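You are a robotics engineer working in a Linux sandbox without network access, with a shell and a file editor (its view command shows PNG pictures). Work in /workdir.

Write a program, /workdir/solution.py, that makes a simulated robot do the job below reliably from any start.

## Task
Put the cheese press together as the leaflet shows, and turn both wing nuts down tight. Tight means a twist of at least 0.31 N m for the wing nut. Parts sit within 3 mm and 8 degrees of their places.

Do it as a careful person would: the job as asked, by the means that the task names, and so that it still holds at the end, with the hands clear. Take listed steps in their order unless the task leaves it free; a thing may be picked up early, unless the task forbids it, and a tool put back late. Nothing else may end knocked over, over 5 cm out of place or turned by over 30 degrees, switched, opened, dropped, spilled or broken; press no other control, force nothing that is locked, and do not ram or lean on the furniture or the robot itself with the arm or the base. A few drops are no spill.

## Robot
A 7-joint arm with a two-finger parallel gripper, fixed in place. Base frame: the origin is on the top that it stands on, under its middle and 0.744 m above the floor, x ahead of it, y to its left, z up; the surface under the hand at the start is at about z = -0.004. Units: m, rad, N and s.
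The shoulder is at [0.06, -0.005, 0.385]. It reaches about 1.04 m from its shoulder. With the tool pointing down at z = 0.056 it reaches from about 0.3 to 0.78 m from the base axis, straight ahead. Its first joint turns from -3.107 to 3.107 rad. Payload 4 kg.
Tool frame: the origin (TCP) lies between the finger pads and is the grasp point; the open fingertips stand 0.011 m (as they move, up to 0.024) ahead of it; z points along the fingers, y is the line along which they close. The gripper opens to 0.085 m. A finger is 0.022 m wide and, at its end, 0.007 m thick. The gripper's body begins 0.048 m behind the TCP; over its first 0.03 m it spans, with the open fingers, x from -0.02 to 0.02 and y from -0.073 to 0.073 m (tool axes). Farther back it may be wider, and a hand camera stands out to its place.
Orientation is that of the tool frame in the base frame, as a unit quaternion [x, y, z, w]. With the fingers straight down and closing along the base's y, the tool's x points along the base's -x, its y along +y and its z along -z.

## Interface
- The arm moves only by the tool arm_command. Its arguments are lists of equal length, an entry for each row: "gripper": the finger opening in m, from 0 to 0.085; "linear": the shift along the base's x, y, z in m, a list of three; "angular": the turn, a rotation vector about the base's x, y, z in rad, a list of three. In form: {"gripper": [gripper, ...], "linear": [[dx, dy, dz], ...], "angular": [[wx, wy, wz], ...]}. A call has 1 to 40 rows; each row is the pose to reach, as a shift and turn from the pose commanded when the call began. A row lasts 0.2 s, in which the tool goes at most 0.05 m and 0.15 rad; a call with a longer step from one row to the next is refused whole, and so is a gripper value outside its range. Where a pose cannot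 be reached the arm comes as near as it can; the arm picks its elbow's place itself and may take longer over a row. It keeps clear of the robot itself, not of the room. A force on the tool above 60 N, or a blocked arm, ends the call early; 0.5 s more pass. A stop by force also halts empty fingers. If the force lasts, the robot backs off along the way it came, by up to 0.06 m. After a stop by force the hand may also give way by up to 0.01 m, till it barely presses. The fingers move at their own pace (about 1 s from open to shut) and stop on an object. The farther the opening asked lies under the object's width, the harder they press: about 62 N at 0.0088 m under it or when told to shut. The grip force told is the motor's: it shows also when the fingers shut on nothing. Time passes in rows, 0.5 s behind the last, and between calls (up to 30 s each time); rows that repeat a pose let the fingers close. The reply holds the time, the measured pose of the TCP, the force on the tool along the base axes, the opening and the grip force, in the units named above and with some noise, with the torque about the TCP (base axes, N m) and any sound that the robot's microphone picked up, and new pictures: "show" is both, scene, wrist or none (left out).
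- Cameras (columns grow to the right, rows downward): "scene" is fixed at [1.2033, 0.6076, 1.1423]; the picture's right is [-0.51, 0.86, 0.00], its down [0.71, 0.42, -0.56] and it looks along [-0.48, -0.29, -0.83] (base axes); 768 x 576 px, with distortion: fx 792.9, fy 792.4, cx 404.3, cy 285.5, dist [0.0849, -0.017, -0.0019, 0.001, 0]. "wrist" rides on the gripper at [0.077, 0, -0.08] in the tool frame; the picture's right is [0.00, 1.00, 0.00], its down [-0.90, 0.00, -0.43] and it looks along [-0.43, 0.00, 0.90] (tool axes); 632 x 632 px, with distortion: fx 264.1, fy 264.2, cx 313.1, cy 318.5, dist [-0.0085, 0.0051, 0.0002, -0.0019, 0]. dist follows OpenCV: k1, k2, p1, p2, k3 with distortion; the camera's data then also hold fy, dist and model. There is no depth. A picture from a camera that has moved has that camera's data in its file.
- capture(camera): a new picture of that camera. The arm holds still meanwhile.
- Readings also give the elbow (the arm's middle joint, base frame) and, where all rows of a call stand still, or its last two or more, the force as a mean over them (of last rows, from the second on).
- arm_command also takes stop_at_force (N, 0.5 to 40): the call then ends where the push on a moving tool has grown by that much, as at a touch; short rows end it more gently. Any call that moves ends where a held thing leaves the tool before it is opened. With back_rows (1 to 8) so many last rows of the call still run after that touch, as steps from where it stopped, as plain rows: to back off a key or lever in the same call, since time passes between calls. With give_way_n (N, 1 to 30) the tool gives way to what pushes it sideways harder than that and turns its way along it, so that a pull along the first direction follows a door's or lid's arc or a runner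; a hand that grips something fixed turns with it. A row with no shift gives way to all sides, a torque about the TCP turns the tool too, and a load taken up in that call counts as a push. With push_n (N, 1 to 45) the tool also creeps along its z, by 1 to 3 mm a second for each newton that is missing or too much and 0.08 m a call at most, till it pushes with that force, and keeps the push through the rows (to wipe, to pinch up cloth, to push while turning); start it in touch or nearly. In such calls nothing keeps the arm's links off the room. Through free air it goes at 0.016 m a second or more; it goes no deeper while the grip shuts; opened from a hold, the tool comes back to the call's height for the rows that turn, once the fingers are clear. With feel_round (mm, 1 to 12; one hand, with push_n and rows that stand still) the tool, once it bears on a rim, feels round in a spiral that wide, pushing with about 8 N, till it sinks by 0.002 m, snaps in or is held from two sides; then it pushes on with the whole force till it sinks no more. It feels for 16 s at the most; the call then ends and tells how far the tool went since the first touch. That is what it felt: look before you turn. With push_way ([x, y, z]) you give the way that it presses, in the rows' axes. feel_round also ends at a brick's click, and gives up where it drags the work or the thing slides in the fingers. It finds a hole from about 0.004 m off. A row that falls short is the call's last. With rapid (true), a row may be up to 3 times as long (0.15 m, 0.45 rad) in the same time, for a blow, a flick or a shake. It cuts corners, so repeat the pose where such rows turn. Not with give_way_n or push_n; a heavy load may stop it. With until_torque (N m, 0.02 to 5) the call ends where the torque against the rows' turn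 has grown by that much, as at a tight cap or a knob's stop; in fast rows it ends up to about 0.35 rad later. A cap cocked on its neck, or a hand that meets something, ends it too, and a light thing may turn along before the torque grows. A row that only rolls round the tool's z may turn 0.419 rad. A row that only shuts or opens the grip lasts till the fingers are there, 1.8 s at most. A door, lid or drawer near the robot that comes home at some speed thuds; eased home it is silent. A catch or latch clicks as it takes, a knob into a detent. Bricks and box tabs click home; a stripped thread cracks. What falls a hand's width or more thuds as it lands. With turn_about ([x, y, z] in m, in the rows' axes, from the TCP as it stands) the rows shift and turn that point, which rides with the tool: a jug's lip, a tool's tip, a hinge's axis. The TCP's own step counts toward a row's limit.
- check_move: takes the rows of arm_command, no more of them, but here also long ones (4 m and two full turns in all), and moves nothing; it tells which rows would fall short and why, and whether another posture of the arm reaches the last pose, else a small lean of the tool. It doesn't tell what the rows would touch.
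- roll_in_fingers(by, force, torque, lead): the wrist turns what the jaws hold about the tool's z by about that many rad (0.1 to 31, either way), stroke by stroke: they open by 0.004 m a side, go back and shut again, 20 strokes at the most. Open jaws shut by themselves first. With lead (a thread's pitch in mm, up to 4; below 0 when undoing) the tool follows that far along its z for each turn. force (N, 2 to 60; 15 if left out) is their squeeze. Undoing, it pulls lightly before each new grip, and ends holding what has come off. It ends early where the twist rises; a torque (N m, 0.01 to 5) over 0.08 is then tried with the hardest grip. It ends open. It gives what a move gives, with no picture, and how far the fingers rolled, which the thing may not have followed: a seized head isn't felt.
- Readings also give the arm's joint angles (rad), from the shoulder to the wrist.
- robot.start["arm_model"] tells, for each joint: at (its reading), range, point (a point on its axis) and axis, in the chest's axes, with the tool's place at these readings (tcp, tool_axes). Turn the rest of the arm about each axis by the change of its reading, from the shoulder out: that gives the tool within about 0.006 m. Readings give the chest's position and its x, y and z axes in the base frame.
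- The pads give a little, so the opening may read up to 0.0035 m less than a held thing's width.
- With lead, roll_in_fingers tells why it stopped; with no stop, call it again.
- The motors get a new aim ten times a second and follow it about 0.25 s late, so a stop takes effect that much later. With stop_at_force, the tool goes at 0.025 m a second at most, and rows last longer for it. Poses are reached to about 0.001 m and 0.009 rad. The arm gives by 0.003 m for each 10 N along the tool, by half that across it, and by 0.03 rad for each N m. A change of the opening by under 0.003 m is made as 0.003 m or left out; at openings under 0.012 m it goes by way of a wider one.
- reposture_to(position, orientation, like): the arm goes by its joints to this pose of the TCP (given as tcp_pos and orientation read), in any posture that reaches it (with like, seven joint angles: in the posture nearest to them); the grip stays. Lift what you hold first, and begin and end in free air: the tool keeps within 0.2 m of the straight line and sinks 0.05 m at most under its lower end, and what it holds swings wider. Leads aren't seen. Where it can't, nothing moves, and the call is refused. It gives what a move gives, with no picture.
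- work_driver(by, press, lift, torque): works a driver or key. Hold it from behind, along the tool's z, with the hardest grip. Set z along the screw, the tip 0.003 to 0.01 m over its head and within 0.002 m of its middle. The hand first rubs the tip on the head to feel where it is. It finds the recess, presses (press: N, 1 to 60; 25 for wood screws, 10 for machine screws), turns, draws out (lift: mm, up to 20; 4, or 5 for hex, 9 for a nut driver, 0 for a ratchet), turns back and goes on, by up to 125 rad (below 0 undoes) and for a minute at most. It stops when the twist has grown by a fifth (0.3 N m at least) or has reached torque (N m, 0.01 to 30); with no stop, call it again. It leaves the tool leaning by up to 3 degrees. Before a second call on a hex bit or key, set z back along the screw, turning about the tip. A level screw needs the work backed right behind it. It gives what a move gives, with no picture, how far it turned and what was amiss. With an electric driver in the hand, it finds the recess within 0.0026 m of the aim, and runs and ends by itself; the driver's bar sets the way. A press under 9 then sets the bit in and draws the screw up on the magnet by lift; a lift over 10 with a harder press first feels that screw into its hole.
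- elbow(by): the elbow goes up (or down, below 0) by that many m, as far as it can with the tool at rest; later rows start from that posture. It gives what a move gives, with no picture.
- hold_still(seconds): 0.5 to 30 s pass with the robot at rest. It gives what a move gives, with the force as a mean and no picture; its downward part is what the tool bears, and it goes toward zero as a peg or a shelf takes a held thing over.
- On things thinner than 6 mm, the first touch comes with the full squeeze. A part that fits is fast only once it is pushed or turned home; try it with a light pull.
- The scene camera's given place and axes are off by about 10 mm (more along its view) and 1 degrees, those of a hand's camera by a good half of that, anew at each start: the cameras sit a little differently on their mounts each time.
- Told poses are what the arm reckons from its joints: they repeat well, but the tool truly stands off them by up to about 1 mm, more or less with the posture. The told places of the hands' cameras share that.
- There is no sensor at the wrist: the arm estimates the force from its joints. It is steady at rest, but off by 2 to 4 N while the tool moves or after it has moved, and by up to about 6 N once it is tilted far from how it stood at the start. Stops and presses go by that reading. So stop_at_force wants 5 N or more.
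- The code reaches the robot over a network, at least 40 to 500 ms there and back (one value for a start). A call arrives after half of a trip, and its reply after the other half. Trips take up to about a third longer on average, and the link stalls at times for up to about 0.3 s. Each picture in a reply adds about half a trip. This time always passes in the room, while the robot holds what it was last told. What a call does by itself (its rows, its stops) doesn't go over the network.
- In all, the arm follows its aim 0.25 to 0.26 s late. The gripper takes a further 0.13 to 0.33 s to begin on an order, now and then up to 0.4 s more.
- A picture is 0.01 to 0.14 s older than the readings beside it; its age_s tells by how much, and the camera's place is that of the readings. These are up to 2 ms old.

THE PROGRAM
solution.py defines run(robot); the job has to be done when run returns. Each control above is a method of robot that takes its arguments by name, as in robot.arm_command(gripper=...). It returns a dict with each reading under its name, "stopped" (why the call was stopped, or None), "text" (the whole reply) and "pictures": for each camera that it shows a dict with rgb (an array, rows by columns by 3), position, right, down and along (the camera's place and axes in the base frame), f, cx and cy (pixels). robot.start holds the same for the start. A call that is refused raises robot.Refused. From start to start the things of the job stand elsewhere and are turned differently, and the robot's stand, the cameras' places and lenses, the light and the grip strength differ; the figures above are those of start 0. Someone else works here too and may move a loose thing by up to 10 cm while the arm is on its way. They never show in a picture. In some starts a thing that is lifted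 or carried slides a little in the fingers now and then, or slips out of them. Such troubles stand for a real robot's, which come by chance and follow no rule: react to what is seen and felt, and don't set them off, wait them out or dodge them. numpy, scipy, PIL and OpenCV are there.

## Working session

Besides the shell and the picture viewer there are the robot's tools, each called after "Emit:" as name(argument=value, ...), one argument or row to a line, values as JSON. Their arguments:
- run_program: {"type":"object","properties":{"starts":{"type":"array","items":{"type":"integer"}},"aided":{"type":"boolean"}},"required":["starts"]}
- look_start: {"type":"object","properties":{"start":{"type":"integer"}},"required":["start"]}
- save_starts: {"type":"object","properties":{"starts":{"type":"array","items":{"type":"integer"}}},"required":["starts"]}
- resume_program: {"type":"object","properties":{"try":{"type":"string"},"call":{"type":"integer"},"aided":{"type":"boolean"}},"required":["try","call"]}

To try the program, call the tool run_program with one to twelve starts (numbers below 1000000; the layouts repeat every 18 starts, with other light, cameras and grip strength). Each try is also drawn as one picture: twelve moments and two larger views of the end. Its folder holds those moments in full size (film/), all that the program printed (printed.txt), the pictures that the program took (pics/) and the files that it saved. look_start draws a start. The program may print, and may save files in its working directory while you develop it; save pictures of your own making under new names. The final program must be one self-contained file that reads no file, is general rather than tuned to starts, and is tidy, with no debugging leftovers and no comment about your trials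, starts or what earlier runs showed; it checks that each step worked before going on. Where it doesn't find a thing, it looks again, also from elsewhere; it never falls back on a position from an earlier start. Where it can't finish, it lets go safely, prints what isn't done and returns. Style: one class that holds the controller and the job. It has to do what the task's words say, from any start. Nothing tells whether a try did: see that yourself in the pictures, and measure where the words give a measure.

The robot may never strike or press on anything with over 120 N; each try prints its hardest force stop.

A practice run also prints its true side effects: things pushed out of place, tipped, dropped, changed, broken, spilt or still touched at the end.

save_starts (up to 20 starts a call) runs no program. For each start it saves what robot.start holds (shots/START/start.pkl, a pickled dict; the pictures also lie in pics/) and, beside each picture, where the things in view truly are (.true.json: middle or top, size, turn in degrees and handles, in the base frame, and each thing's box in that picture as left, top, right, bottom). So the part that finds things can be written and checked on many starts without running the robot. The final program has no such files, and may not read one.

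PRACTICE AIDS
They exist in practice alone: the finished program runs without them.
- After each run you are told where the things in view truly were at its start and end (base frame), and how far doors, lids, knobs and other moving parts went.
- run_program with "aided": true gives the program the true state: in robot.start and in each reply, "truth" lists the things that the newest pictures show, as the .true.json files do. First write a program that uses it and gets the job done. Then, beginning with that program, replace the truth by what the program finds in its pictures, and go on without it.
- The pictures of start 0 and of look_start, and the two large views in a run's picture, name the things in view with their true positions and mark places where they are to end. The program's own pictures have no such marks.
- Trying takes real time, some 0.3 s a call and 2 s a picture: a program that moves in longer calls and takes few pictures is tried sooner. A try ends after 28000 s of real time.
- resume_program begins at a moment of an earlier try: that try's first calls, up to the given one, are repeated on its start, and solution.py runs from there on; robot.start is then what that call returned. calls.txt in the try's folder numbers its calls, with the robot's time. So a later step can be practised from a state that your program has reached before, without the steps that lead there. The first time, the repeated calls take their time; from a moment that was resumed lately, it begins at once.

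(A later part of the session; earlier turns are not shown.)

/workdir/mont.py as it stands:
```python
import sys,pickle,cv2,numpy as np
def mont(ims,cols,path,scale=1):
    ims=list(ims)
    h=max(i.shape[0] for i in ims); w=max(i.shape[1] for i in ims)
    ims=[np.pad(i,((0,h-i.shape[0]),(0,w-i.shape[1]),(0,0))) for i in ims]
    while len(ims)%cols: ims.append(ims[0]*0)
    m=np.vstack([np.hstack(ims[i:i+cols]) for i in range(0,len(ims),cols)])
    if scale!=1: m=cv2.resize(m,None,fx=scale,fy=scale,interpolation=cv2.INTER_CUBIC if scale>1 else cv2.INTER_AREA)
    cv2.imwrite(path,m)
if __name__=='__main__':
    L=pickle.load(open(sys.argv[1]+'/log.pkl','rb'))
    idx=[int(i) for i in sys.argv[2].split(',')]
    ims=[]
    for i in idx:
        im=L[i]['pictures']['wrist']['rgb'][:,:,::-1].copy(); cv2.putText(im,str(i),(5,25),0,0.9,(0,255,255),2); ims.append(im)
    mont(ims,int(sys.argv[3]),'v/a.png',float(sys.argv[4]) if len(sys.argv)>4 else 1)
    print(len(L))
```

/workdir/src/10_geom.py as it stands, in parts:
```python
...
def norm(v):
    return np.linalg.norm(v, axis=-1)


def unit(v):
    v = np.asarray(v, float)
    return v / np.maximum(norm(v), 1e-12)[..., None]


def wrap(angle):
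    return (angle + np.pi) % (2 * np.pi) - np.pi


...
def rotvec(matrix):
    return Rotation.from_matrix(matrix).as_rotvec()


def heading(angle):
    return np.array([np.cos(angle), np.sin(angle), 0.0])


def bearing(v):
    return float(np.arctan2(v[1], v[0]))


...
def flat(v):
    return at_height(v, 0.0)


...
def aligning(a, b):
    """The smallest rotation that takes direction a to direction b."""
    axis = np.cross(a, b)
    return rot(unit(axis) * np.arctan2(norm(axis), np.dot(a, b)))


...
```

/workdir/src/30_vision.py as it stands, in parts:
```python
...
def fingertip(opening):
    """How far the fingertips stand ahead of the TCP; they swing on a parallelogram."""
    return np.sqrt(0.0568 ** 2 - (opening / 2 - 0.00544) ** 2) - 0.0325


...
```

Emit:
resume_program(
  try="006_start10",
  call=85,
  aided=true,
)

```text
start 10: the program ran to its end; ended at 391 s after 128 calls; force stops 0; side effects: none; picture: runs/007_start10/film.png
truly, at the start (base frame, m): cheese press stand middle [0.397, 0.02, 0.098], turned -175.0 degrees; whey pan middle [0.591, 0.083, 0.007], turned -175.0 degrees; cheese mould middle [0.602, -0.045, 0.031], turned 4.0 degrees; follower disc middle [0.722, -0.025, 0.022], turned -175.0 degrees; pusher block middle [0.7, 0.069, 0.04], turned -94.0 degrees; pressure bar middle [0.818, 0.108, 0.006], turned -83.0 degrees; top bar middle [0.748, -0.129, 0.002], turned 2.0 degrees; coil spring middle [0.529, -0.13, 0.016], turned -27.0 degrees; thrust collar middle [0.765, 0.063, 0.002], turned 66.0 degrees; coil spring middle [0.797, -0.046, 0.016], turned -109.0 degrees; thrust collar middle [0.591, 0.083, 0.005], turned 95.0 degrees; wing nut middle [0.698, -0.087, 0.009], turned 5.0 degrees; wing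 nut middle [0.71, 0.146, 0.004], turned 120.0 degrees; cheese press leaflet middle [0.407, -0.28, 0.126], turned -174.0 degrees
truly, at the end (base frame, m): cheese press stand middle [0.397, 0.02, 0.098], turned -175.0 degrees; whey pan middle [0.396, 0.019, 0.036], turned -112.0 degrees; cheese mould middle [0.397, 0.02, 0.065], turned 2.0 degrees; follower disc middle [0.396, 0.02, 0.059], turned -79.0 degrees; pusher block middle [0.396, 0.021, 0.085], turned 1.0 degrees; pressure bar middle [0.825, 0.109, 0.006], turned -83.0 degrees; top bar middle [0.397, 0.019, 0.132], turned 5.0 degrees; coil spring middle [0.307, 0.012, 0.054], turned 57.0 degrees; thrust collar middle [0.486, 0.028, 0.141], turned 162.0 degrees; coil spring middle [0.504, 0.127, 0.006], turned -164.0 degrees; thrust collar middle [0.307, 0.011, 0.141], turned -155.0 degrees; wing nut middle [0.698, -0.087, 0.009], turned 5.0 degrees; wing nut middle [0.71, 0.146, 0.004], turned 120.0 degrees; cheese press leaflet middle [0.407, -0.28, 0.126], turned -174.0 degrees

lifted t 342.2 p [0.7645 0.062  0.1392] F [-0.32, 1.24, 1.27] T [-0.25, -0.04, -0.05] w 0.0224 22.5 q [ 0.31  1.35  1.09  0.56 -1.05  1.52  0.24] []
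hover t 352.9 p [0.4871 0.028  0.2423] F [-0.14, 3.05, -0.07] T [-0.56, -0.08, -0.01] w 0.0224 22.7 q [ 0.69  0.61  0.94  1.84 -0.58  0.99  2.17] []
down t 357.5 p [0.4862 0.0283 0.1927] F [-2.09, 3.64, 2.37] T [-0.63, 0.05, -0.01] w 0.0224 22.3 q [ 0.64  0.69  0.87  1.9  -0.68  0.88  2.25] []
open t 359.2 p [0.4864 0.0283 0.1927] F [-0.68, 2.62, 2.63] T [-0.43, -0.14, 0.04] w 0.0356 0.0 q [ 0.64  0.69  0.87  1.91 -0.69  0.87  2.26] []
     cheese press stand [0.397, 0.02, 0.098] 0 [-0.003, 0.198]
     whey pan [0.396, 0.019, 0.036] 0 [0.027, 0.046]
     cheese mould [0.397, 0.02, 0.065] 0 [0.03, 0.099]
     follower disc [0.396, 0.02, 0.059] 0 [0.034, 0.084]
     pusher block [0.396, 0.021, 0.085] 0 [0.043, 0.127]
     top bar [0.397, 0.019, 0.132] 0 [0.127, 0.137]
     coil spring [0.307, 0.012, 0.054] 0 [0.035, 0.073]
     thrust collar [0.486, 0.028, 0.141] 0 [0.136, 0.145]
see collar [ 0.549   0.2198 -0.0016] 2.51017455476793e-05 0.7589420260456781
collar
down t 371.8 p [0.5487 0.2202 0.0224] F [-0.4, 2.6, 3.3] T [-0.29, -0.08, -0.01] w 0.04 0.0 q [ 0.95  1.3   1.02  1.54 -1.24  1.05  0.47] []
grip t 373.7 p [0.5487 0.2201 0.0225] F [-0.45, 2.62, 3.26] T [-0.32, -0.08, -0.02] w 0.022 21.4 q [ 0.95  1.3   1.02  1.54 -1.24  1.05  0.47] []
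lifted t 375.3 p [0.5494 0.2192 0.14  ] F [0.56, 2.46, 0.52] T [-0.39, 0.12, -0.19] w 0.022 21.3 q [ 1.    1.12  1.16  1.54 -1.07  1.22  0.4 ] []
hover t 382.5 p [0.3078 0.0103 0.2424] F [1.61, 1.01, 1.61] T [-0.17, 0.17, -0.16] w 0.022 21.2 q [ 1.06  0.24  1.21  2.38 -0.35  0.71  2.08] []
down t 387.0 p [0.3072 0.0106 0.1928] F [-1.32, 0.73, 2.5] T [-0.34, 0.05, 0.05] w 0.022 21.3 q [ 0.78  0.39  0.95  2.45 -0.61  0.55  2.34] []
open t 388.7 p [0.3083 0.0103 0.1929] F [-2.26, 2.44, 0.57] T [-0.43, -0.46, 0.04] w 0.0352 0.1 q [ 0.78  0.39  0.95  2.45 -0.62  0.55  2.34] []
     cheese press stand [0.397, 0.02, 0.098] 0 [-0.003, 0.198]
     whey pan [0.396, 0.019, 0.036] 0 [0.027, 0.046]
     cheese mould [0.397, 0.02, 0.065] 0 [0.03, 0.099]
     follower disc [0.396, 0.02, 0.059] 0 [0.034, 0.084]
     pusher block [0.396, 0.021, 0.085] 0 [0.043, 0.127]
     top bar [0.397, 0.019, 0.132] 0 [0.127, 0.137]
     coil spring [0.307, 0.012, 0.054] 0 [0.035, 0.073]
     thrust collar [0.486, 0.028, 0.141] 0 [0.137, 0.145]
     thrust collar [0.307, 0.011, 0.141] 0 [0.137, 0.145]
```

```bash
cd /workdir; grep -v '^     [cwfp][hor]' runs/007_start10/printed.txt | cut -c1-175 | head -42; python3 - <<'EOF'
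import pickle
from mont import *
L=pickle.load(open('runs/007_start10/log.pkl','rb'))
mont([L[i]['pictures']['wrist']['rgb'][100:500,116:516,::-1] for i in (1,2,3,4,7,8,9,10,11,12,15,16,20,21,24)],5,'v/a.png',0.92)
EOF
```

```text
see pressure bar [ 0.8189  0.108  -0.0016] 97.22869000022698 0.7027000090053934
lean down t 170.6 p [0.8114 0.1063 0.0305] F [-1.8, 0.7, 6.0] T [-0.11, 0.04, -0.06] w 0.0504 0.2 q [ 0.02  1.27 -0.28  1.    0.48  0.53  1.27] []
grip t 172.4 p [0.8118 0.1068 0.0334] F [-1.78, 0.65, 6.98] T [-0.01, 0.09, -0.12] w 0.0264 0.4 q [ 0.03  1.27 -0.28  1.    0.48  0.54  1.27] []
  STOP stopped in row 5: the force on the tool changed by as much as was asked; the commanded pose now lies on the row's line, as far along as the tool got
put t 176.9 p [0.7026 0.0928 0.0282] F [-0.4, 1.9, 3.8] T [-0.19, 0.06, -0.04] w 0.0264 0.0 q [ 0.07  1.08 -0.12  1.51  0.52  0.19  1.1 ] [('stopped in row 5', "the force on t
see pressure bar [ 0.8249  0.1092 -0.0016] 97.23847041920538 0.7750705839724604
  SHORT row 10 (row 10: joint 4 at its end (1 is at the shoulder); short by 0.009 m and 0.07 rad)
  SHORT row 1 (row 1: joint 4 at its end (1 is at the shoulder); short by 0.021 m and 0.07 rad)
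  SHORT row 1 (row 1: joint 4 at its end (1 is at the shoulder); short by 0.019 m and 0.07 rad)
  SHORT row 1 (row 1: joint 4 at its end (1 is at the shoulder); short by 0.019 m and 0.07 rad)
  SHORT row 1 (row 1: joint 4 at its end (1 is at the shoulder); short by 0.018 m and 0.052 rad)
  SHORT row 3 (row 3: joint 4 at its end (1 is at the shoulder); short by 0.006 m and 0.017 rad)
down t 194.9 p [0.796  0.106  0.0998] F [1.3, 2.0, 0.5] T [-0.33, 0.2, -0.2] w 0.0504 0.1 q [ 0.14  1.53 -0.12  0.02  0.11  1.56  1.36] [('out of reach, approached as far as t
grip t 196.9 p [0.7959 0.1062 0.0996] F [-0.03, 0.94, 3.66] T [-0.16, -0.12, -0.16] w 0.0232 0.1 q [ 0.14  1.53 -0.12  0.02  0.11  1.56  1.37] []
  SHORT row 1 (row 1: joint 4 at its end (1 is at the shoulder); short by 0.023 m and 0.087 rad)
lifted t 197.9 p [0.7964 0.1061 0.1022] F [-0.4, 1.8, 1.6] T [-0.23, -0.17, -0.12] w 0.0232 0.0 q [ 0.14  1.52 -0.11  0.04  0.12  1.55  1.37] [('out of reach, approached as fa
  SHORT row 2 (row 2: joint 4 at its end (1 is at the shoulder); short by 0.012 m and 0.0 rad)
hover t 209.6 p [0.3976 0.0198 0.2364] F [-0.1, 1.42, 0.33] T [-0.21, -0.15, -0.03] w 0.0232 0.1 q [ 0.26  0.32  0.24  2.12 -0.11  0.71  0.15] []
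  STOP stopped in row 26: the force on the tool changed by as much as was asked; the commanded pose now lies on the row's line, as far along as the tool got
down t 216.9 p [0.3972 0.0203 0.1424] F [-0.16, 0.83, 2.11] T [-0.23, -0.16, -0.06] w 0.0232 0.1 q [ 0.19  0.55  0.17  2.21 -0.22  0.39  0.26] []
open t 218.8 p [0.3972 0.0203 0.1424] F [-0.23, 0.86, 1.2] T [-0.21, -0.17, -0.06] w 0.0444 0.1 q [ 0.19  0.55  0.17  2.21 -0.22  0.39  0.26] []
     pusher block [0.397, 0.02, 0.085] 0 [0.043, 0.127]
see spring [ 0.7966 -0.0466 -0.0016] -0.00018677140759793735 0.5261619073510013
spring
  SHORT row 2 (row 2: joint 4 at its end (1 is at the shoulder); short by 0.024 m and 0.017 rad)
  SHORT row 1 (row 1: joint 4 at its end (1 is at the shoulder); short by 0.004 m and 0.017 rad)
  SHORT row 5 (row 5: joint 4 at its end (1 is at the shoulder); short by 0.005 m and 0.017 rad)
down t 237.6 p [ 0.7945 -0.0457  0.0524] F [1.1, 1.1, 3.0] T [-0.16, 0.15, -0.04] w 0.0352 0.1 q [-0.05  1.58  0.91  0.03 -0.91  1.54  0.12] [('out of reach, approached as far
grip t 239.8 p [ 0.7951 -0.0465  0.0524] F [1.11, 2.61, 2.39] T [-0.43, 0.09, 0.0] w 0.0172 21.1 q [-0.05  1.58  0.91  0.03 -0.91  1.54  0.12] []
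  SHORT row 3 (row 3: joint 4 at its end (1 is at the shoulder); short by 0.01 m and 0.017 rad)
lifted t 242.2 p [ 0.7934 -0.046   0.1295] F [1.7, 0.6, -0.9] T [0.02, 0.06, -0.14] w 0.0172 21.2 q [-0.04  1.48  1.1   0.03 -1.09  1.65  0.12] [('out of reach, approached as 
  SHORT row 2 (row 2: joint 4 at its end (1 is at the shoulder); short by 0.022 m and 0.0 rad)
hover t 254.2 p [0.4853 0.0284 0.2534] F [1.34, 1.51, 1.33] T [-0.3, 0.04, -0.04] w 0.0172 20.7 q [ 0.66  0.56  0.89  1.83 -0.53  0.99  2.12] []
  STOP stopped in row 3: the force on the tool changed by as much as was asked; the commanded pose now lies on the row's line, as far along as the tool got
down t 256.9 p [0.486  0.0287 0.2511] F [-0.33, 3.53, 1.74] T [-0.51, -0.13, -0.01] w 0.0168 20.5 q [ 0.67  0.58  0.9   1.84 -0.54  0.99  2.13] []
open t 258.6 p [0.486  0.0287 0.2511] F [-0.33, 3.54, 1.88] T [-0.53, -0.13, -0.01] w 0.03 0.0 q [ 0.67  0.58  0.9   1.84 -0.54  0.99  2.13] [('heard', 'thud')]
     pusher block [0.397, 0.02, 0.085] 0 [0.043, 0.127]
see spring [ 0.5271 -0.1292 -0.0016] 0.0006690999474722355 0.4602097842352161
spring
down t 272.0 p [ 0.5274 -0.1296  0.0401] F [-0.7, 2.2, 2.7] T [-0.19, -0.24, -0.01] w 0.0352 0.0 q [ 0.28  1.17  0.94  1.74 -1.2   0.93  1.25] []
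grip t 273.6 p [ 0.5273 -0.1294  0.04  ] F [-0.58, 2.26, 2.84] T [-0.18, -0.22, 0.01] w 0.0172 22.1 q [ 0.28  1.17  0.94  1.74 -1.2   0.93  1.25] []
lifted t 275.3 p [ 0.5265 -0.1293  0.1399] F [-0.42, 1.81, 1.46] T [-0.37, -0.24, -0.12] w 0.0172 22.0 q [ 0.34  1.01  1.09  1.74 -1.02  1.08  1.16] []
```

View /workdir/v/a.png

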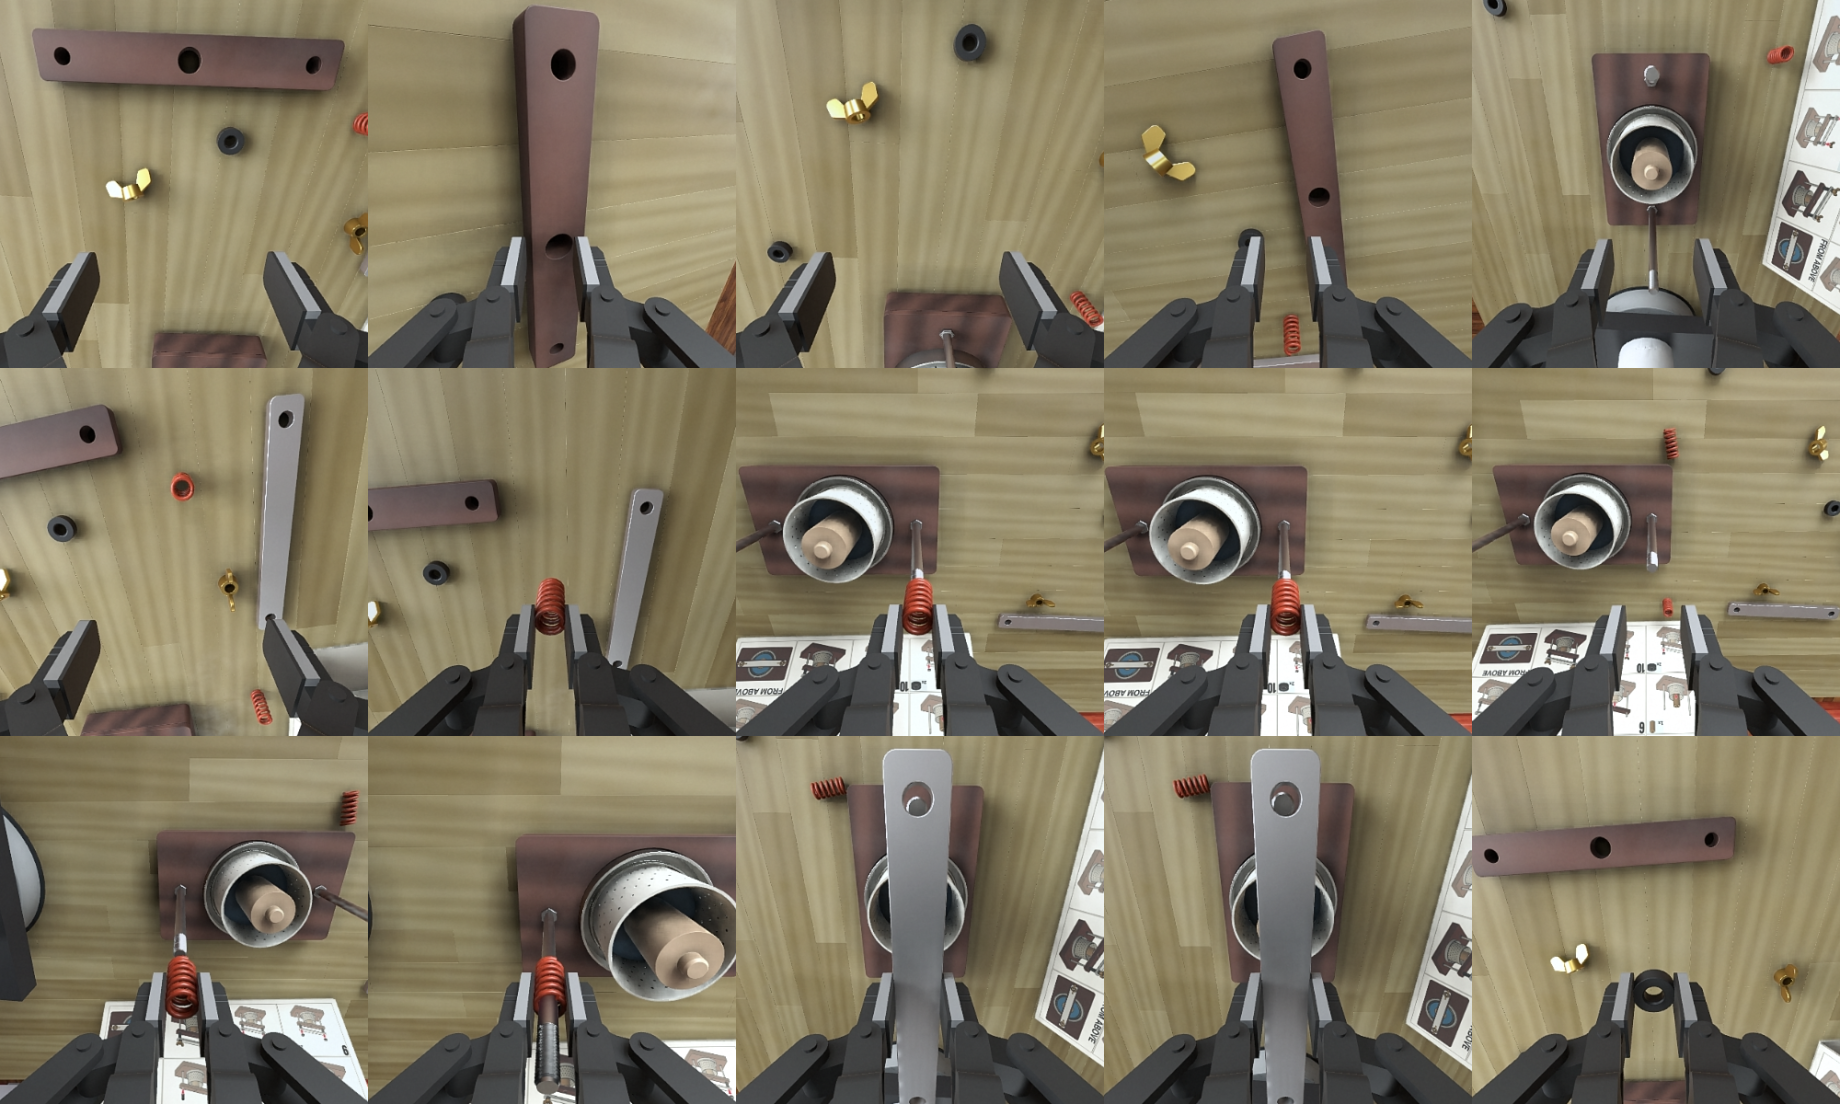

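```bash
cd /workdir; python3 - <<'EOF'
import json,numpy as np
for s in [0,1,2,3,4,5,6,7,8,9,10,11,12,13,14,15,17]:
    t={}
    for c in ('scene','wrist'):
        for o in json.load(open(f'shots/{s}/pics/000_{c}.true.json'))['things']: t[(o['name'],tuple(o['centre']))]=o
    t=list(t.values())
    r=lambda o:np.hypot(o['centre'][0]-.06,o['centre'][1])
    z=min(o['foot_top_z'][0] for o in t if not o['tilt'])
    b=[o for o in t if o['name']=='pressure bar'][0]
    print(s,len(t),'bar off tangent %.0f'%((b['yaw']-np.degrees(np.arctan2(b['centre'][1],b['centre'][0]-.06))+0)%180-90),' '.join('%s:%.2f%s'%(o['name'].split()[-1][:3],r(o),'^' if o['foot_top_z'][0]>z+.002 else '') for o in t))
EOF
cat > src/40_space.py <<'EOF'

# ---------------------------------------------------------------------------------------------
# Room and reach
# ---------------------------------------------------------------------------------------------

SHOULDER = np.array([0.06, 0.0, 0.385])
UPPER_ARM, FOREARM, HAND = 0.421, 0.314, 0.309
REACH = (0.252, 0.726)          # the wrist's distance from the shoulder
ROLL_RANGE = 2.7                # the hand's roll either way from "camera facing outward"


def solid(p, axes, half=(0.0, 0.0), radius=0.0, z=(0.0, 0.0), wall=None):
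    """An upright prism in its own axes: a rectangle grown by radius, or just a wall along its rim."""
    return Record(p=p, R=axes, half=np.array(half), radius=radius, z=z, wall=wall)


def solids_of(part):
    spec, k = KINDS[part.name], part.scale * MM

    def post(radius, low, high, x=0.0, wall=None):
        return solid(part.p + part.R[:, 0] * x * k, part.R, radius=radius * k, z=(low * k, high * k), wall=wall)

    def block(length, width, low, high):
        return solid(part.p, part.R, (length * k / 2, width * k / 2), z=(low * k, high * k))

    if part.name == 'stand':
        return [block(PLATE[0], PLATE[1], 0, PLATE[2])] + [post(ROD_RADIUS, 0, ROD_TOP, x) for x in (-ROD_SPAN, ROD_SPAN)]
    if part.name in ('pan', 'mould'):
        return [post(spec.radius - 1.15, 0, spec.height, wall=1.15 * k)]
    if part.name == 'follower':
        return [post(spec.radius, 0, 8), post(14.2, 0, spec.height)]
    if part.name == 'pusher':
        return [post(spec.radius, 0, 75.3), post(7.7, 0, spec.height)]
    if part.name == 'nut':
        return [post(spec.radius, 0, 12), block(spec.length, 3.4, 5, spec.height)]
    if spec.length:
        return [block(spec.length, 2 * spec.radius, 0, spec.height)]
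    return [post(spec.radius, 0, spec.height)]


def distance(body, points):
    """Signed distance of points from a solid."""
    local = (points - body.p) @ body.R
    over = np.abs(local[..., :2]) - body.half
    side = norm(np.maximum(over, 0)) + np.minimum(over.max(-1), 0) - body.radius
    if body.wall:
        side = np.abs(side) - body.wall
    end = np.maximum(body.z[0] - local[..., 2], local[..., 2] - body.z[1])
    return np.hypot(np.maximum(side, 0), np.maximum(end, 0)) + np.minimum(np.maximum(side, end), 0)


def hand_spheres(opening):
    """Spheres (x, y, z, radius; tool axes) that fill the fingers, the gripper, its camera and the wrist."""
    half, tip = opening / 2, fingertip(opening)
    finger = [(x, half + r, tip - back, r) for back, r in ((0.0035, 0.0035), (0.01, 0.0038), (0.018, 0.0048),
                                                           (0.027, 0.006), (0.037, 0.007))
              for x in (r - 0.011, 0, 0.011 - r)]
    link = np.linspace((half + 0.016, tip - 0.049, 0.009), (0.052 + 0.11 * opening, -0.07, 0.013), 5)
    finger += [(x, *row) for row in link for x in (-0.007, 0.007)]
    body = [(0, y, -0.068, 0.02) for y in (-0.03, 0, 0.03)] + [(0, 0, -0.1, 0.04), (0, 0, -0.125, 0.042)]
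    body += [(0, 0, z, 0.046) for z in np.linspace(-0.15, -HAND, 6)]
    body += [(0.05, 0, -0.115, 0.022)] + [(0.08, y, -0.094, 0.023) for y in (-0.01, 0.01)]
    return np.vstack([finger, np.array(finger) * [1, -1, 1, 1], body])


def wrist_of(p, axes):
    return p - HAND * axes[..., 2]


def elbow_of(wrist):
    """The elbow's highest place for a place of the wrist."""
    span = np.clip(norm(wrist - SHOULDER), *REACH)[..., None]
    toward = unit(wrist - SHOULDER)
    along = (UPPER_ARM ** 2 - FOREARM ** 2 + span ** 2) / (2 * span)
    return SHOULDER + toward * along + unit(Z - toward * toward[..., 2:]) * np.sqrt(UPPER_ARM ** 2 - along ** 2)


def roll_of(p, axes):
    """About what the last joint reads at this pose."""
    upright = aligning(axes[:, 2], -Z) @ axes
    return wrap(bearing(upright[:, 0]) - bearing(wrist_of(p, axes) - SHOULDER))


def reachable(p, axes):
    return REACH[0] <= norm(wrist_of(p, axes) - SHOULDER) <= REACH[1] and abs(roll_of(p, axes)) <= ROLL_RANGE


def within_reach(p, axes):
    """The place nearest to p, at the same height, that the tool reaches with these axes."""
    offset = wrist_of(p, axes) - SHOULDER
    low, high = (np.sqrt(max(r ** 2 - offset[2] ** 2, 0.04)) for r in REACH)
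    return p + unit(flat(offset)) * (np.clip(norm(offset[:2]), low, high) - norm(offset[:2]))


def line_between(start, end, step=0.04, turn=0.12):
    """Poses from start to end along a straight line, by the shortest turn."""
    shift, vector = end[0] - start[0], rotvec(end[1] @ start[1].T)
    n = max(1, int(np.ceil(max(norm(shift) / step, norm(vector) / turn))))
    return [(start[0] + shift * f, rot(vector * f) @ start[1]) for f in np.arange(1, n + 1) / n]


def swing_between(start, end, roll_now, step=0.035, turn=0.11):
    """Poses from start to end round the robot's base, rolling the way that the last joint allows."""
    a, b = start[0] - flat(SHOULDER), end[0] - flat(SHOULDER)
    sweep = wrap(bearing(b) - bearing(a))
    quaternion = Rotation.from_matrix(end[1] @ start[1].T).as_quat()
    yaw = wrap(2 * np.arctan2(quaternion[2], quaternion[3]))
    yaw += 2 * np.pi * round((roll_of(*end) - roll_now - yaw + sweep) / (2 * np.pi))
    lean = rotvec(end[1] @ start[1].T @ rot(-Z * yaw))
    length = norm(b - a) + abs(sweep) ** 2 * 0.2
    n = max(1, int(np.ceil(max(length / step, (abs(yaw) + norm(lean)) / turn))))
    poses = []
    for f in np.arange(1, n + 1) / n:
        out = norm(a[:2]) + f * (norm(b[:2]) - norm(a[:2]))
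        p = flat(SHOULDER) + heading(bearing(a) + f * sweep) * out + Z * (a[2] + f * (b[2] - a[2]))
        axes = rot(lean * f) @ rot(Z * yaw * f) @ start[1]
        poses.append((within_reach(p, axes), axes))
    return poses


def leaflet_solid(points, table):
    """The standing leaflet and the space behind it, from the marks found on its sloping face."""
    points = points[(points[:, 2] > table + 0.02) & (points[:, 2] < table + 0.32) & (norm(points[:, :2]) < 1.2)]
    if len(points) < 40:
        return None
    random, best = np.random.default_rng(0), np.zeros(len(points), bool)
    for a, b, c in points[random.integers(len(points), size=(600, 3))]:
        normal = unit(np.cross(b - a, c - a))
        on_it = np.abs((points - a) @ normal) < 0.004
        if 0.15 < abs(normal[2]) < 0.85 and on_it.sum() > best.sum():
            best = on_it
    if best.sum() < 30:
        return None
    face = points[best]
    middle = np.median(face, 0)
    face = face[norm(face - middle) < 0.3]
    normal = np.linalg.svd(face - face.mean(0), full_matrices=False)[2][2]
    normal = normal * np.sign(normal[2])
    along = unit(np.cross(Z, normal))
    axes = np.column_stack([along, np.cross(normal, along), normal])
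    left, right = np.percentile((face - middle) @ along, (1, 99))
    low, high = ((z - middle[2]) / axes[2, 1] for z in (table - 0.02, table + 0.275))
    centre = middle + axes @ [(left + right) / 2, (low + high) / 2, np.mean((face - middle) @ normal)]
    return solid(centre, axes, (max((right - left) / 2 + 0.03, 0.22), (high - low) / 2), z=(-0.15, 0.002))

EOF
```

```text
0 14 bar off tangent -25 sta:0.44 pan:0.64 mou:0.60 dis:0.72 blo:0.77 bar:0.85 bar:0.71 spr:0.44 col:0.55 spr:0.73 col:0.64^ nut:0.68 nut:0.73 lea:0.39
1 14 bar off tangent -4 sta:0.35 pan:0.55 mou:0.54 dis:0.66 blo:0.66 bar:0.77 bar:0.72 spr:0.44 col:0.71 spr:0.71 col:0.55^ nut:0.63 nut:0.72 lea:0.40
2 14 bar off tangent 17 sta:0.32 pan:0.49 mou:0.52 dis:0.64 blo:0.59 bar:0.72 bar:0.71 spr:0.55 col:0.63 spr:0.64 col:0.49^ nut:0.64 nut:0.48 lea:0.54
3 14 bar off tangent -4 sta:0.34 pan:0.55 mou:0.54 dis:0.65 blo:0.64 bar:0.74 bar:0.66 spr:0.43 col:0.71 spr:0.67 col:0.55^ nut:0.66 nut:0.65 lea:0.39
4 14 bar off tangent -2 sta:0.33 pan:0.53 mou:0.54 dis:0.65 blo:0.63 bar:0.75 bar:0.71 spr:0.69 col:0.66 spr:0.70 col:0.53^ nut:0.63 nut:0.64 lea:0.45
5 14 bar off tangent -1 sta:0.36 pan:0.56 mou:0.54 dis:0.67 blo:0.68 bar:0.77 bar:0.78 spr:0.40 col:0.60 spr:0.71 col:0.56^ nut:0.66 nut:0.67 lea:0.40
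6 14 bar off tangent -27 sta:0.41 pan:0.61 mou:0.56 dis:0.69 blo:0.72 bar:0.82 bar:0.73 spr:0.68 col:0.73 spr:0.44 col:0.61^ nut:0.65 nut:0.32 lea:0.39
7 14 bar off tangent -89 sta:0.53 pan:0.33 mou:0.41 dis:0.32 blo:0.24 bar:0.31 bar:0.54 spr:0.18 col:0.20 spr:0.53 col:0.33^ nut:0.38 nut:0.66 lea:0.72
8 14 bar off tangent -1 sta:0.34 pan:0.55 mou:0.52 dis:0.65 blo:0.41 bar:0.75 bar:0.71 spr:0.71 col:0.70 spr:0.69 col:0.55^ nut:0.71 nut:0.65 lea:0.37
9 13 bar off tangent 15 sta:0.30 pan:0.48 mou:0.52 dis:0.65 blo:0.59 bar:0.71 bar:0.77 spr:0.65 col:0.65 spr:0.60 col:0.48^ nut:0.41 nut:0.60
10 14 bar off tangent -1 sta:0.34 pan:0.54 mou:0.54 dis:0.66 blo:0.64 bar:0.77 bar:0.70 spr:0.49 col:0.71 spr:0.74 col:0.54^ nut:0.64 nut:0.67 lea:0.45
11 13 bar off tangent -14 sta:0.36 pan:0.57 mou:0.57 dis:0.68 blo:0.67 bar:0.80 bar:0.76 spr:0.72 col:0.74 spr:0.73 col:0.57^ nut:0.41 nut:0.67
12 14 bar off tangent -9 sta:0.34 pan:0.54 mou:0.51 dis:0.64 blo:0.63 bar:0.78 bar:0.70 spr:0.69 col:0.76 spr:0.69 col:0.54^ nut:0.61 nut:0.66 lea:0.37
13 14 bar off tangent -7 sta:0.33 pan:0.53 mou:0.51 dis:0.64 blo:0.64 bar:0.76 bar:0.68 spr:0.71 col:0.36 spr:0.72 col:0.53^ nut:0.29 nut:0.65 lea:0.39
14 14 bar off tangent -1 sta:0.34 pan:0.55 mou:0.53 dis:0.65 blo:0.64 bar:0.76 bar:0.71 spr:0.72 col:0.70 spr:0.70 col:0.55^ nut:0.39 nut:0.65 lea:0.40
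15 13 bar off tangent -2 sta:0.34 pan:0.54 mou:0.54 dis:0.65 blo:0.64 bar:0.77 bar:0.67 spr:0.70 col:0.64 spr:0.72 col:0.54^ nut:0.71 nut:0.64
17 14 bar off tangent 22 sta:0.34 pan:0.53 mou:0.55 dis:0.67 blo:0.64 bar:0.78 bar:0.75 spr:0.66 col:0.51 spr:0.70 col:0.53^ nut:0.66 nut:0.65 lea:0.52
```

```bash
cd /workdir && ls -la . src runs && cat src/10_geom.py src/20_shapes.py
```

```text
.:
total 80
drwxr-xr-x  9 agent agent 4096 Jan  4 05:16 .
drwxr-xr-x 22 root  root  4096 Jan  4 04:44 ..
drwxr-xr-x  2 agent agent 4096 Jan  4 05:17 __pycache__
-rw-r--r--  1 agent agent 3158 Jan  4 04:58 cal.py
-rw-r--r--  1 agent agent 1354 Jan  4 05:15 dev.py
-rw-r--r--  1 agent agent 2317 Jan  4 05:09 exp1.py
-rw-r--r--  1 agent agent 2340 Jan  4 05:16 exp2.py
-rw-r--r--  1 agent agent 1178 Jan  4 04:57 kin.py
-rw-r--r--  1 agent agent 3385 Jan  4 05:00 lib.py
-rw-r--r--  1 agent agent  878 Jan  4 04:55 mont.py
drwxr-xr-x  2 agent agent 4096 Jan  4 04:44 pics
-rw-r--r--  1 agent agent 2571 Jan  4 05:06 prof.py
-rw-r--r--  1 agent agent 2208 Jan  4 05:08 prof2.py
drwxr-xr-x  8 agent agent 4096 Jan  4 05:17 runs
drwxr-xr-x 19 agent agent 4096 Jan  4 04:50 shots
-rw-r--r--  1 agent agent  269 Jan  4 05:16 solution.py
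drwxr-xr-x  2 agent agent 4096 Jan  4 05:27 src
drwxr-xr-x  3 agent agent 4096 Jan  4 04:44 start0
-rw-r--r--  1 agent agent 1152 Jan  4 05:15 t1.py
drwxr-xr-x  2 agent agent 4096 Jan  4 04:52 v

runs:
total 32
drwxr-xr-x 8 agent agent 4096 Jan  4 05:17 .
drwxr-xr-x 9 agent agent 4096 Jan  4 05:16 ..
drwxr-xr-x 4 agent agent 4096 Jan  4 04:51 002_start0
drwxr-xr-x 4 agent agent 4096 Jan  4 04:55 003_start0
drwxr-xr-x 4 agent agent 4096 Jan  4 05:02 004_start8
drwxr-xr-x 4 agent agent 4096 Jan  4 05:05 005_start10
drwxr-xr-x 4 agent agent 4096 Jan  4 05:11 006_start10
drwxr-xr-x 4 agent agent 4096 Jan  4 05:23 007_start10

src:
total 44
drwxr-xr-x 2 agent agent  4096 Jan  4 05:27 .
drwxr-xr-x 9 agent agent  4096 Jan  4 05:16 ..
-rw-r--r-- 1 agent agent  1466 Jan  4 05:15 10_geom.py
-rw-r--r-- 1 agent agent  4918 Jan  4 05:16 20_shapes.py
-rw-r--r-- 1 agent agent 14858 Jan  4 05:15 30_vision.py
-rw-r--r-- 1 agent agent  7076 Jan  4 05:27 40_space.py
import itertools
from types import SimpleNamespace as Record

import cv2
import numpy as np
from scipy.optimize import least_squares
from scipy.spatial.transform import Rotation

MM = 0.001
X, Y, Z = np.eye(3)


# ---------------------------------------------------------------------------------------------
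# Small geometry helpers
# ---------------------------------------------------------------------------------------------

def norm(v):
    return np.linalg.norm(v, axis=-1)


def unit(v):
    v = np.asarray(v, float)
    return v / np.maximum(norm(v), 1e-12)[..., None]


def wrap(angle):
    return (angle + np.pi) % (2 * np.pi) - np.pi


def rot(vector):
    return Rotation.from_rotvec(vector).as_matrix()


def rotvec(matrix):
    return Rotation.from_matrix(matrix).as_rotvec()


def heading(angle):
    return np.array([np.cos(angle), np.sin(angle), 0.0])


def bearing(v):
    return float(np.arctan2(v[1], v[0]))


def at_height(p, z):
    return np.array([p[0], p[1], z])


def flat(v):
    return at_height(v, 0.0)


def pointing_down(yaw):
    """Tool axes with the fingers straight down and the hand camera on the side of yaw."""
    return rot(Z * yaw) @ np.diag([1.0, -1.0, -1.0])


def aligning(a, b):
    """The smallest rotation that takes direction a to direction b."""
    axis = np.cross(a, b)
    return rot(unit(axis) * np.arctan2(norm(axis), np.dot(a, b)))


def tilt_of(axes):
    return float(np.arccos(np.clip(axes[2, 2], -1, 1)))


# ---------------------------------------------------------------------------------------------
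# The parts' shapes, in mm at unit scale, with the origin in the middle of the underside.
# A shape is a table of edge samples: point, tangent, the normals of the two faces that meet
# there, and a radius, which is not zero where the edge is the outline of a round side.
# ---------------------------------------------------------------------------------------------

ROD_SPAN = 89.8
ROD_TOP = 200.4
ROD_RADIUS = 4.5
PLATE = (237.0, 142.0, 33.0)
NUT_LYING_TILT = np.radians(119)
WING = [(9.3, 2.8), (20.7, 8.8), (22.0, 17.0), (20.6, 21.8), (14.0, 22.7), (12.3, 21.0), (8.2, 12.0)]


def edge_rows(points, tangents, face_a, face_b, radius=0.0):
    n = len(points)
    columns = [np.broadcast_to(c, (n, 3)) for c in (points, tangents, face_a, face_b)]
    return np.column_stack(columns + [np.broadcast_to(radius, n)])


def ring(radius, z, seen='above', x=0.0):
    """A level circle; seen names the faces that meet in it."""
    angles = np.linspace(0, 2 * np.pi, int(np.clip(radius * 2.4, 20, 72)), endpoint=False)
    out = np.column_stack([np.cos(angles), np.sin(angles), 0 * angles])
    faces = {'above': (Z, out), 'below': (-Z, out), 'top': (Z, Z), 'bottom': (-Z, -Z),
             'outside': (out, out), 'behind': (-out, -out)}[seen]
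    return edge_rows(out * radius + [x, 0, z], np.cross(Z, out), *faces)


def flank(radius_low, z_low, radius_high, z_high, x=0.0, spacing=3.0):
    """The two outlines of a round side."""
    t = np.linspace(0.08, 0.92, max(3, int((z_high - z_low) / spacing)))
    points = np.outer(z_low + t * (z_high - z_low), Z) + x * X
    radius = radius_low + t * (radius_high - radius_low)
    return np.vstack([edge_rows(points, Z, Z, Z, sign * radius) for sign in (1, -1)])


def segment(a, b, face_a, face_b, spacing):
    a, b = np.array(a, float), np.array(b, float)
    n = max(1, round(norm(b - a) / spacing))
    return edge_rows(a + np.outer((np.arange(n) + 0.5) / n, b - a), unit(b - a), face_a, face_b)


def slab(length, width, height, corner, spacing):
    rows = []
    for out, along, reach, half in ((X, Y, length, width), (Y, X, width, length)):
        for side in (out, -out):
            a, b = (side * reach / 2 + along * k * (half / 2 - corner) for k in (-1, 1))
            step = min(spacing, half / 9)
            rows += [segment(a + Z * height, b + Z * height, Z, side, step),
                     segment(a, b, side, side, 2 * step)]
    return np.vstack(rows)


def wings():
    rows = []
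    for side, face in itertools.product((1, -1), (Y, -Y)):
        corners = [np.array([side * x, 0, z]) + 1.7 * face for x, z in WING]
        for a, b in zip(corners, corners[1:]):
            rim = unit(np.cross(Y, b - a)) * side
            rows.append(segment(a, b, face, rim, 2.2))
    return np.vstack(rows)


def rods():
    return np.vstack([part for x in (-ROD_SPAN, ROD_SPAN) for part in (
        ring(ROD_RADIUS - 0.45, ROD_TOP, x=x),
        flank(ROD_RADIUS, ROD_TOP - 20, ROD_RADIUS, ROD_TOP - 1, x, 2.0),
        flank(ROD_RADIUS, 45, ROD_RADIUS, ROD_TOP - 20, x, 9.0))])


def holes(height):
    return [ring(5.4, height, x=x) for x in (-ROD_SPAN, ROD_SPAN)]


def kind(edges, radius, height, length=0.0, seat=0.0):
    """radius: half the width; length: for long parts; seat: its underside's height in the press."""
    return Record(edges=np.vstack(edges), radius=radius, height=height, length=length, seat=seat)


KINDS = {
    'stand': kind([slab(*PLATE, 8, 8), ring(61.5, PLATE[2]), rods()], PLATE[1] / 2, PLATE[2], PLATE[0]),
    'pan': kind([ring(60.5, 19.0), ring(58.2, 19.0), ring(50.3, 8.8), ring(60.5, 0.5, 'outside')],
                60.5, 19.3, seat=29.5),
    'mould': kind([ring(47.3, 68.4), ring(45.0, 68.4), ring(47.3, 1.0, 'outside'),
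                   flank(47.3, 2, 47.3, 66, spacing=5)], 47.3, 68.4, seat=33.3),
    'follower': kind([ring(43.6, 7.8), ring(12.0, 50.3), ring(14.2, 47.3, 'outside'),
                      flank(14.2, 10, 14.2, 47)], 43.6, 50.3, seat=37.3),
    'pusher': kind([ring(21.8, 75.3), ring(6.3, 84.5), ring(21.8, 1.0, 'outside'),
                    flank(21.8, 2, 21.8, 74, spacing=4)], 21.8, 84.5, seat=45.5),
    'pressure bar': kind([slab(218, 32.3, 17.3, 4, 6), ring(8.3, 17.4), *holes(17.4)],
                         16.15, 17.3, 218, seat=120.8),
    'spring': kind([ring(8.7, 36.3, 'behind'), ring(8.7, 1.5, 'outside'), flank(8.7, 2, 8.7, 36)],
                   8.8, 38.2, seat=138.1),
    'top bar': kind([slab(210, 24.6, 9.4, 4, 6), *holes(9.4)], 12.3, 9.4, 210, seat=176.3),
    'collar': kind([ring(11.3, 8.3), ring(5.3, 8.3), ring(11.2, 0.3, 'outside')], 11.3, 8.5, seat=185.7),
    'nut': kind([ring(8.0, 12.0), ring(4.8, 12.0, 'top'), flank(9.4, 0, 8.0, 12), wings(),
                 ring(9.4, 0.2, 'below'), ring(4.8, 0.2, 'bottom')],
                9.5, 22.7, 44, seat=194.2),
}
```

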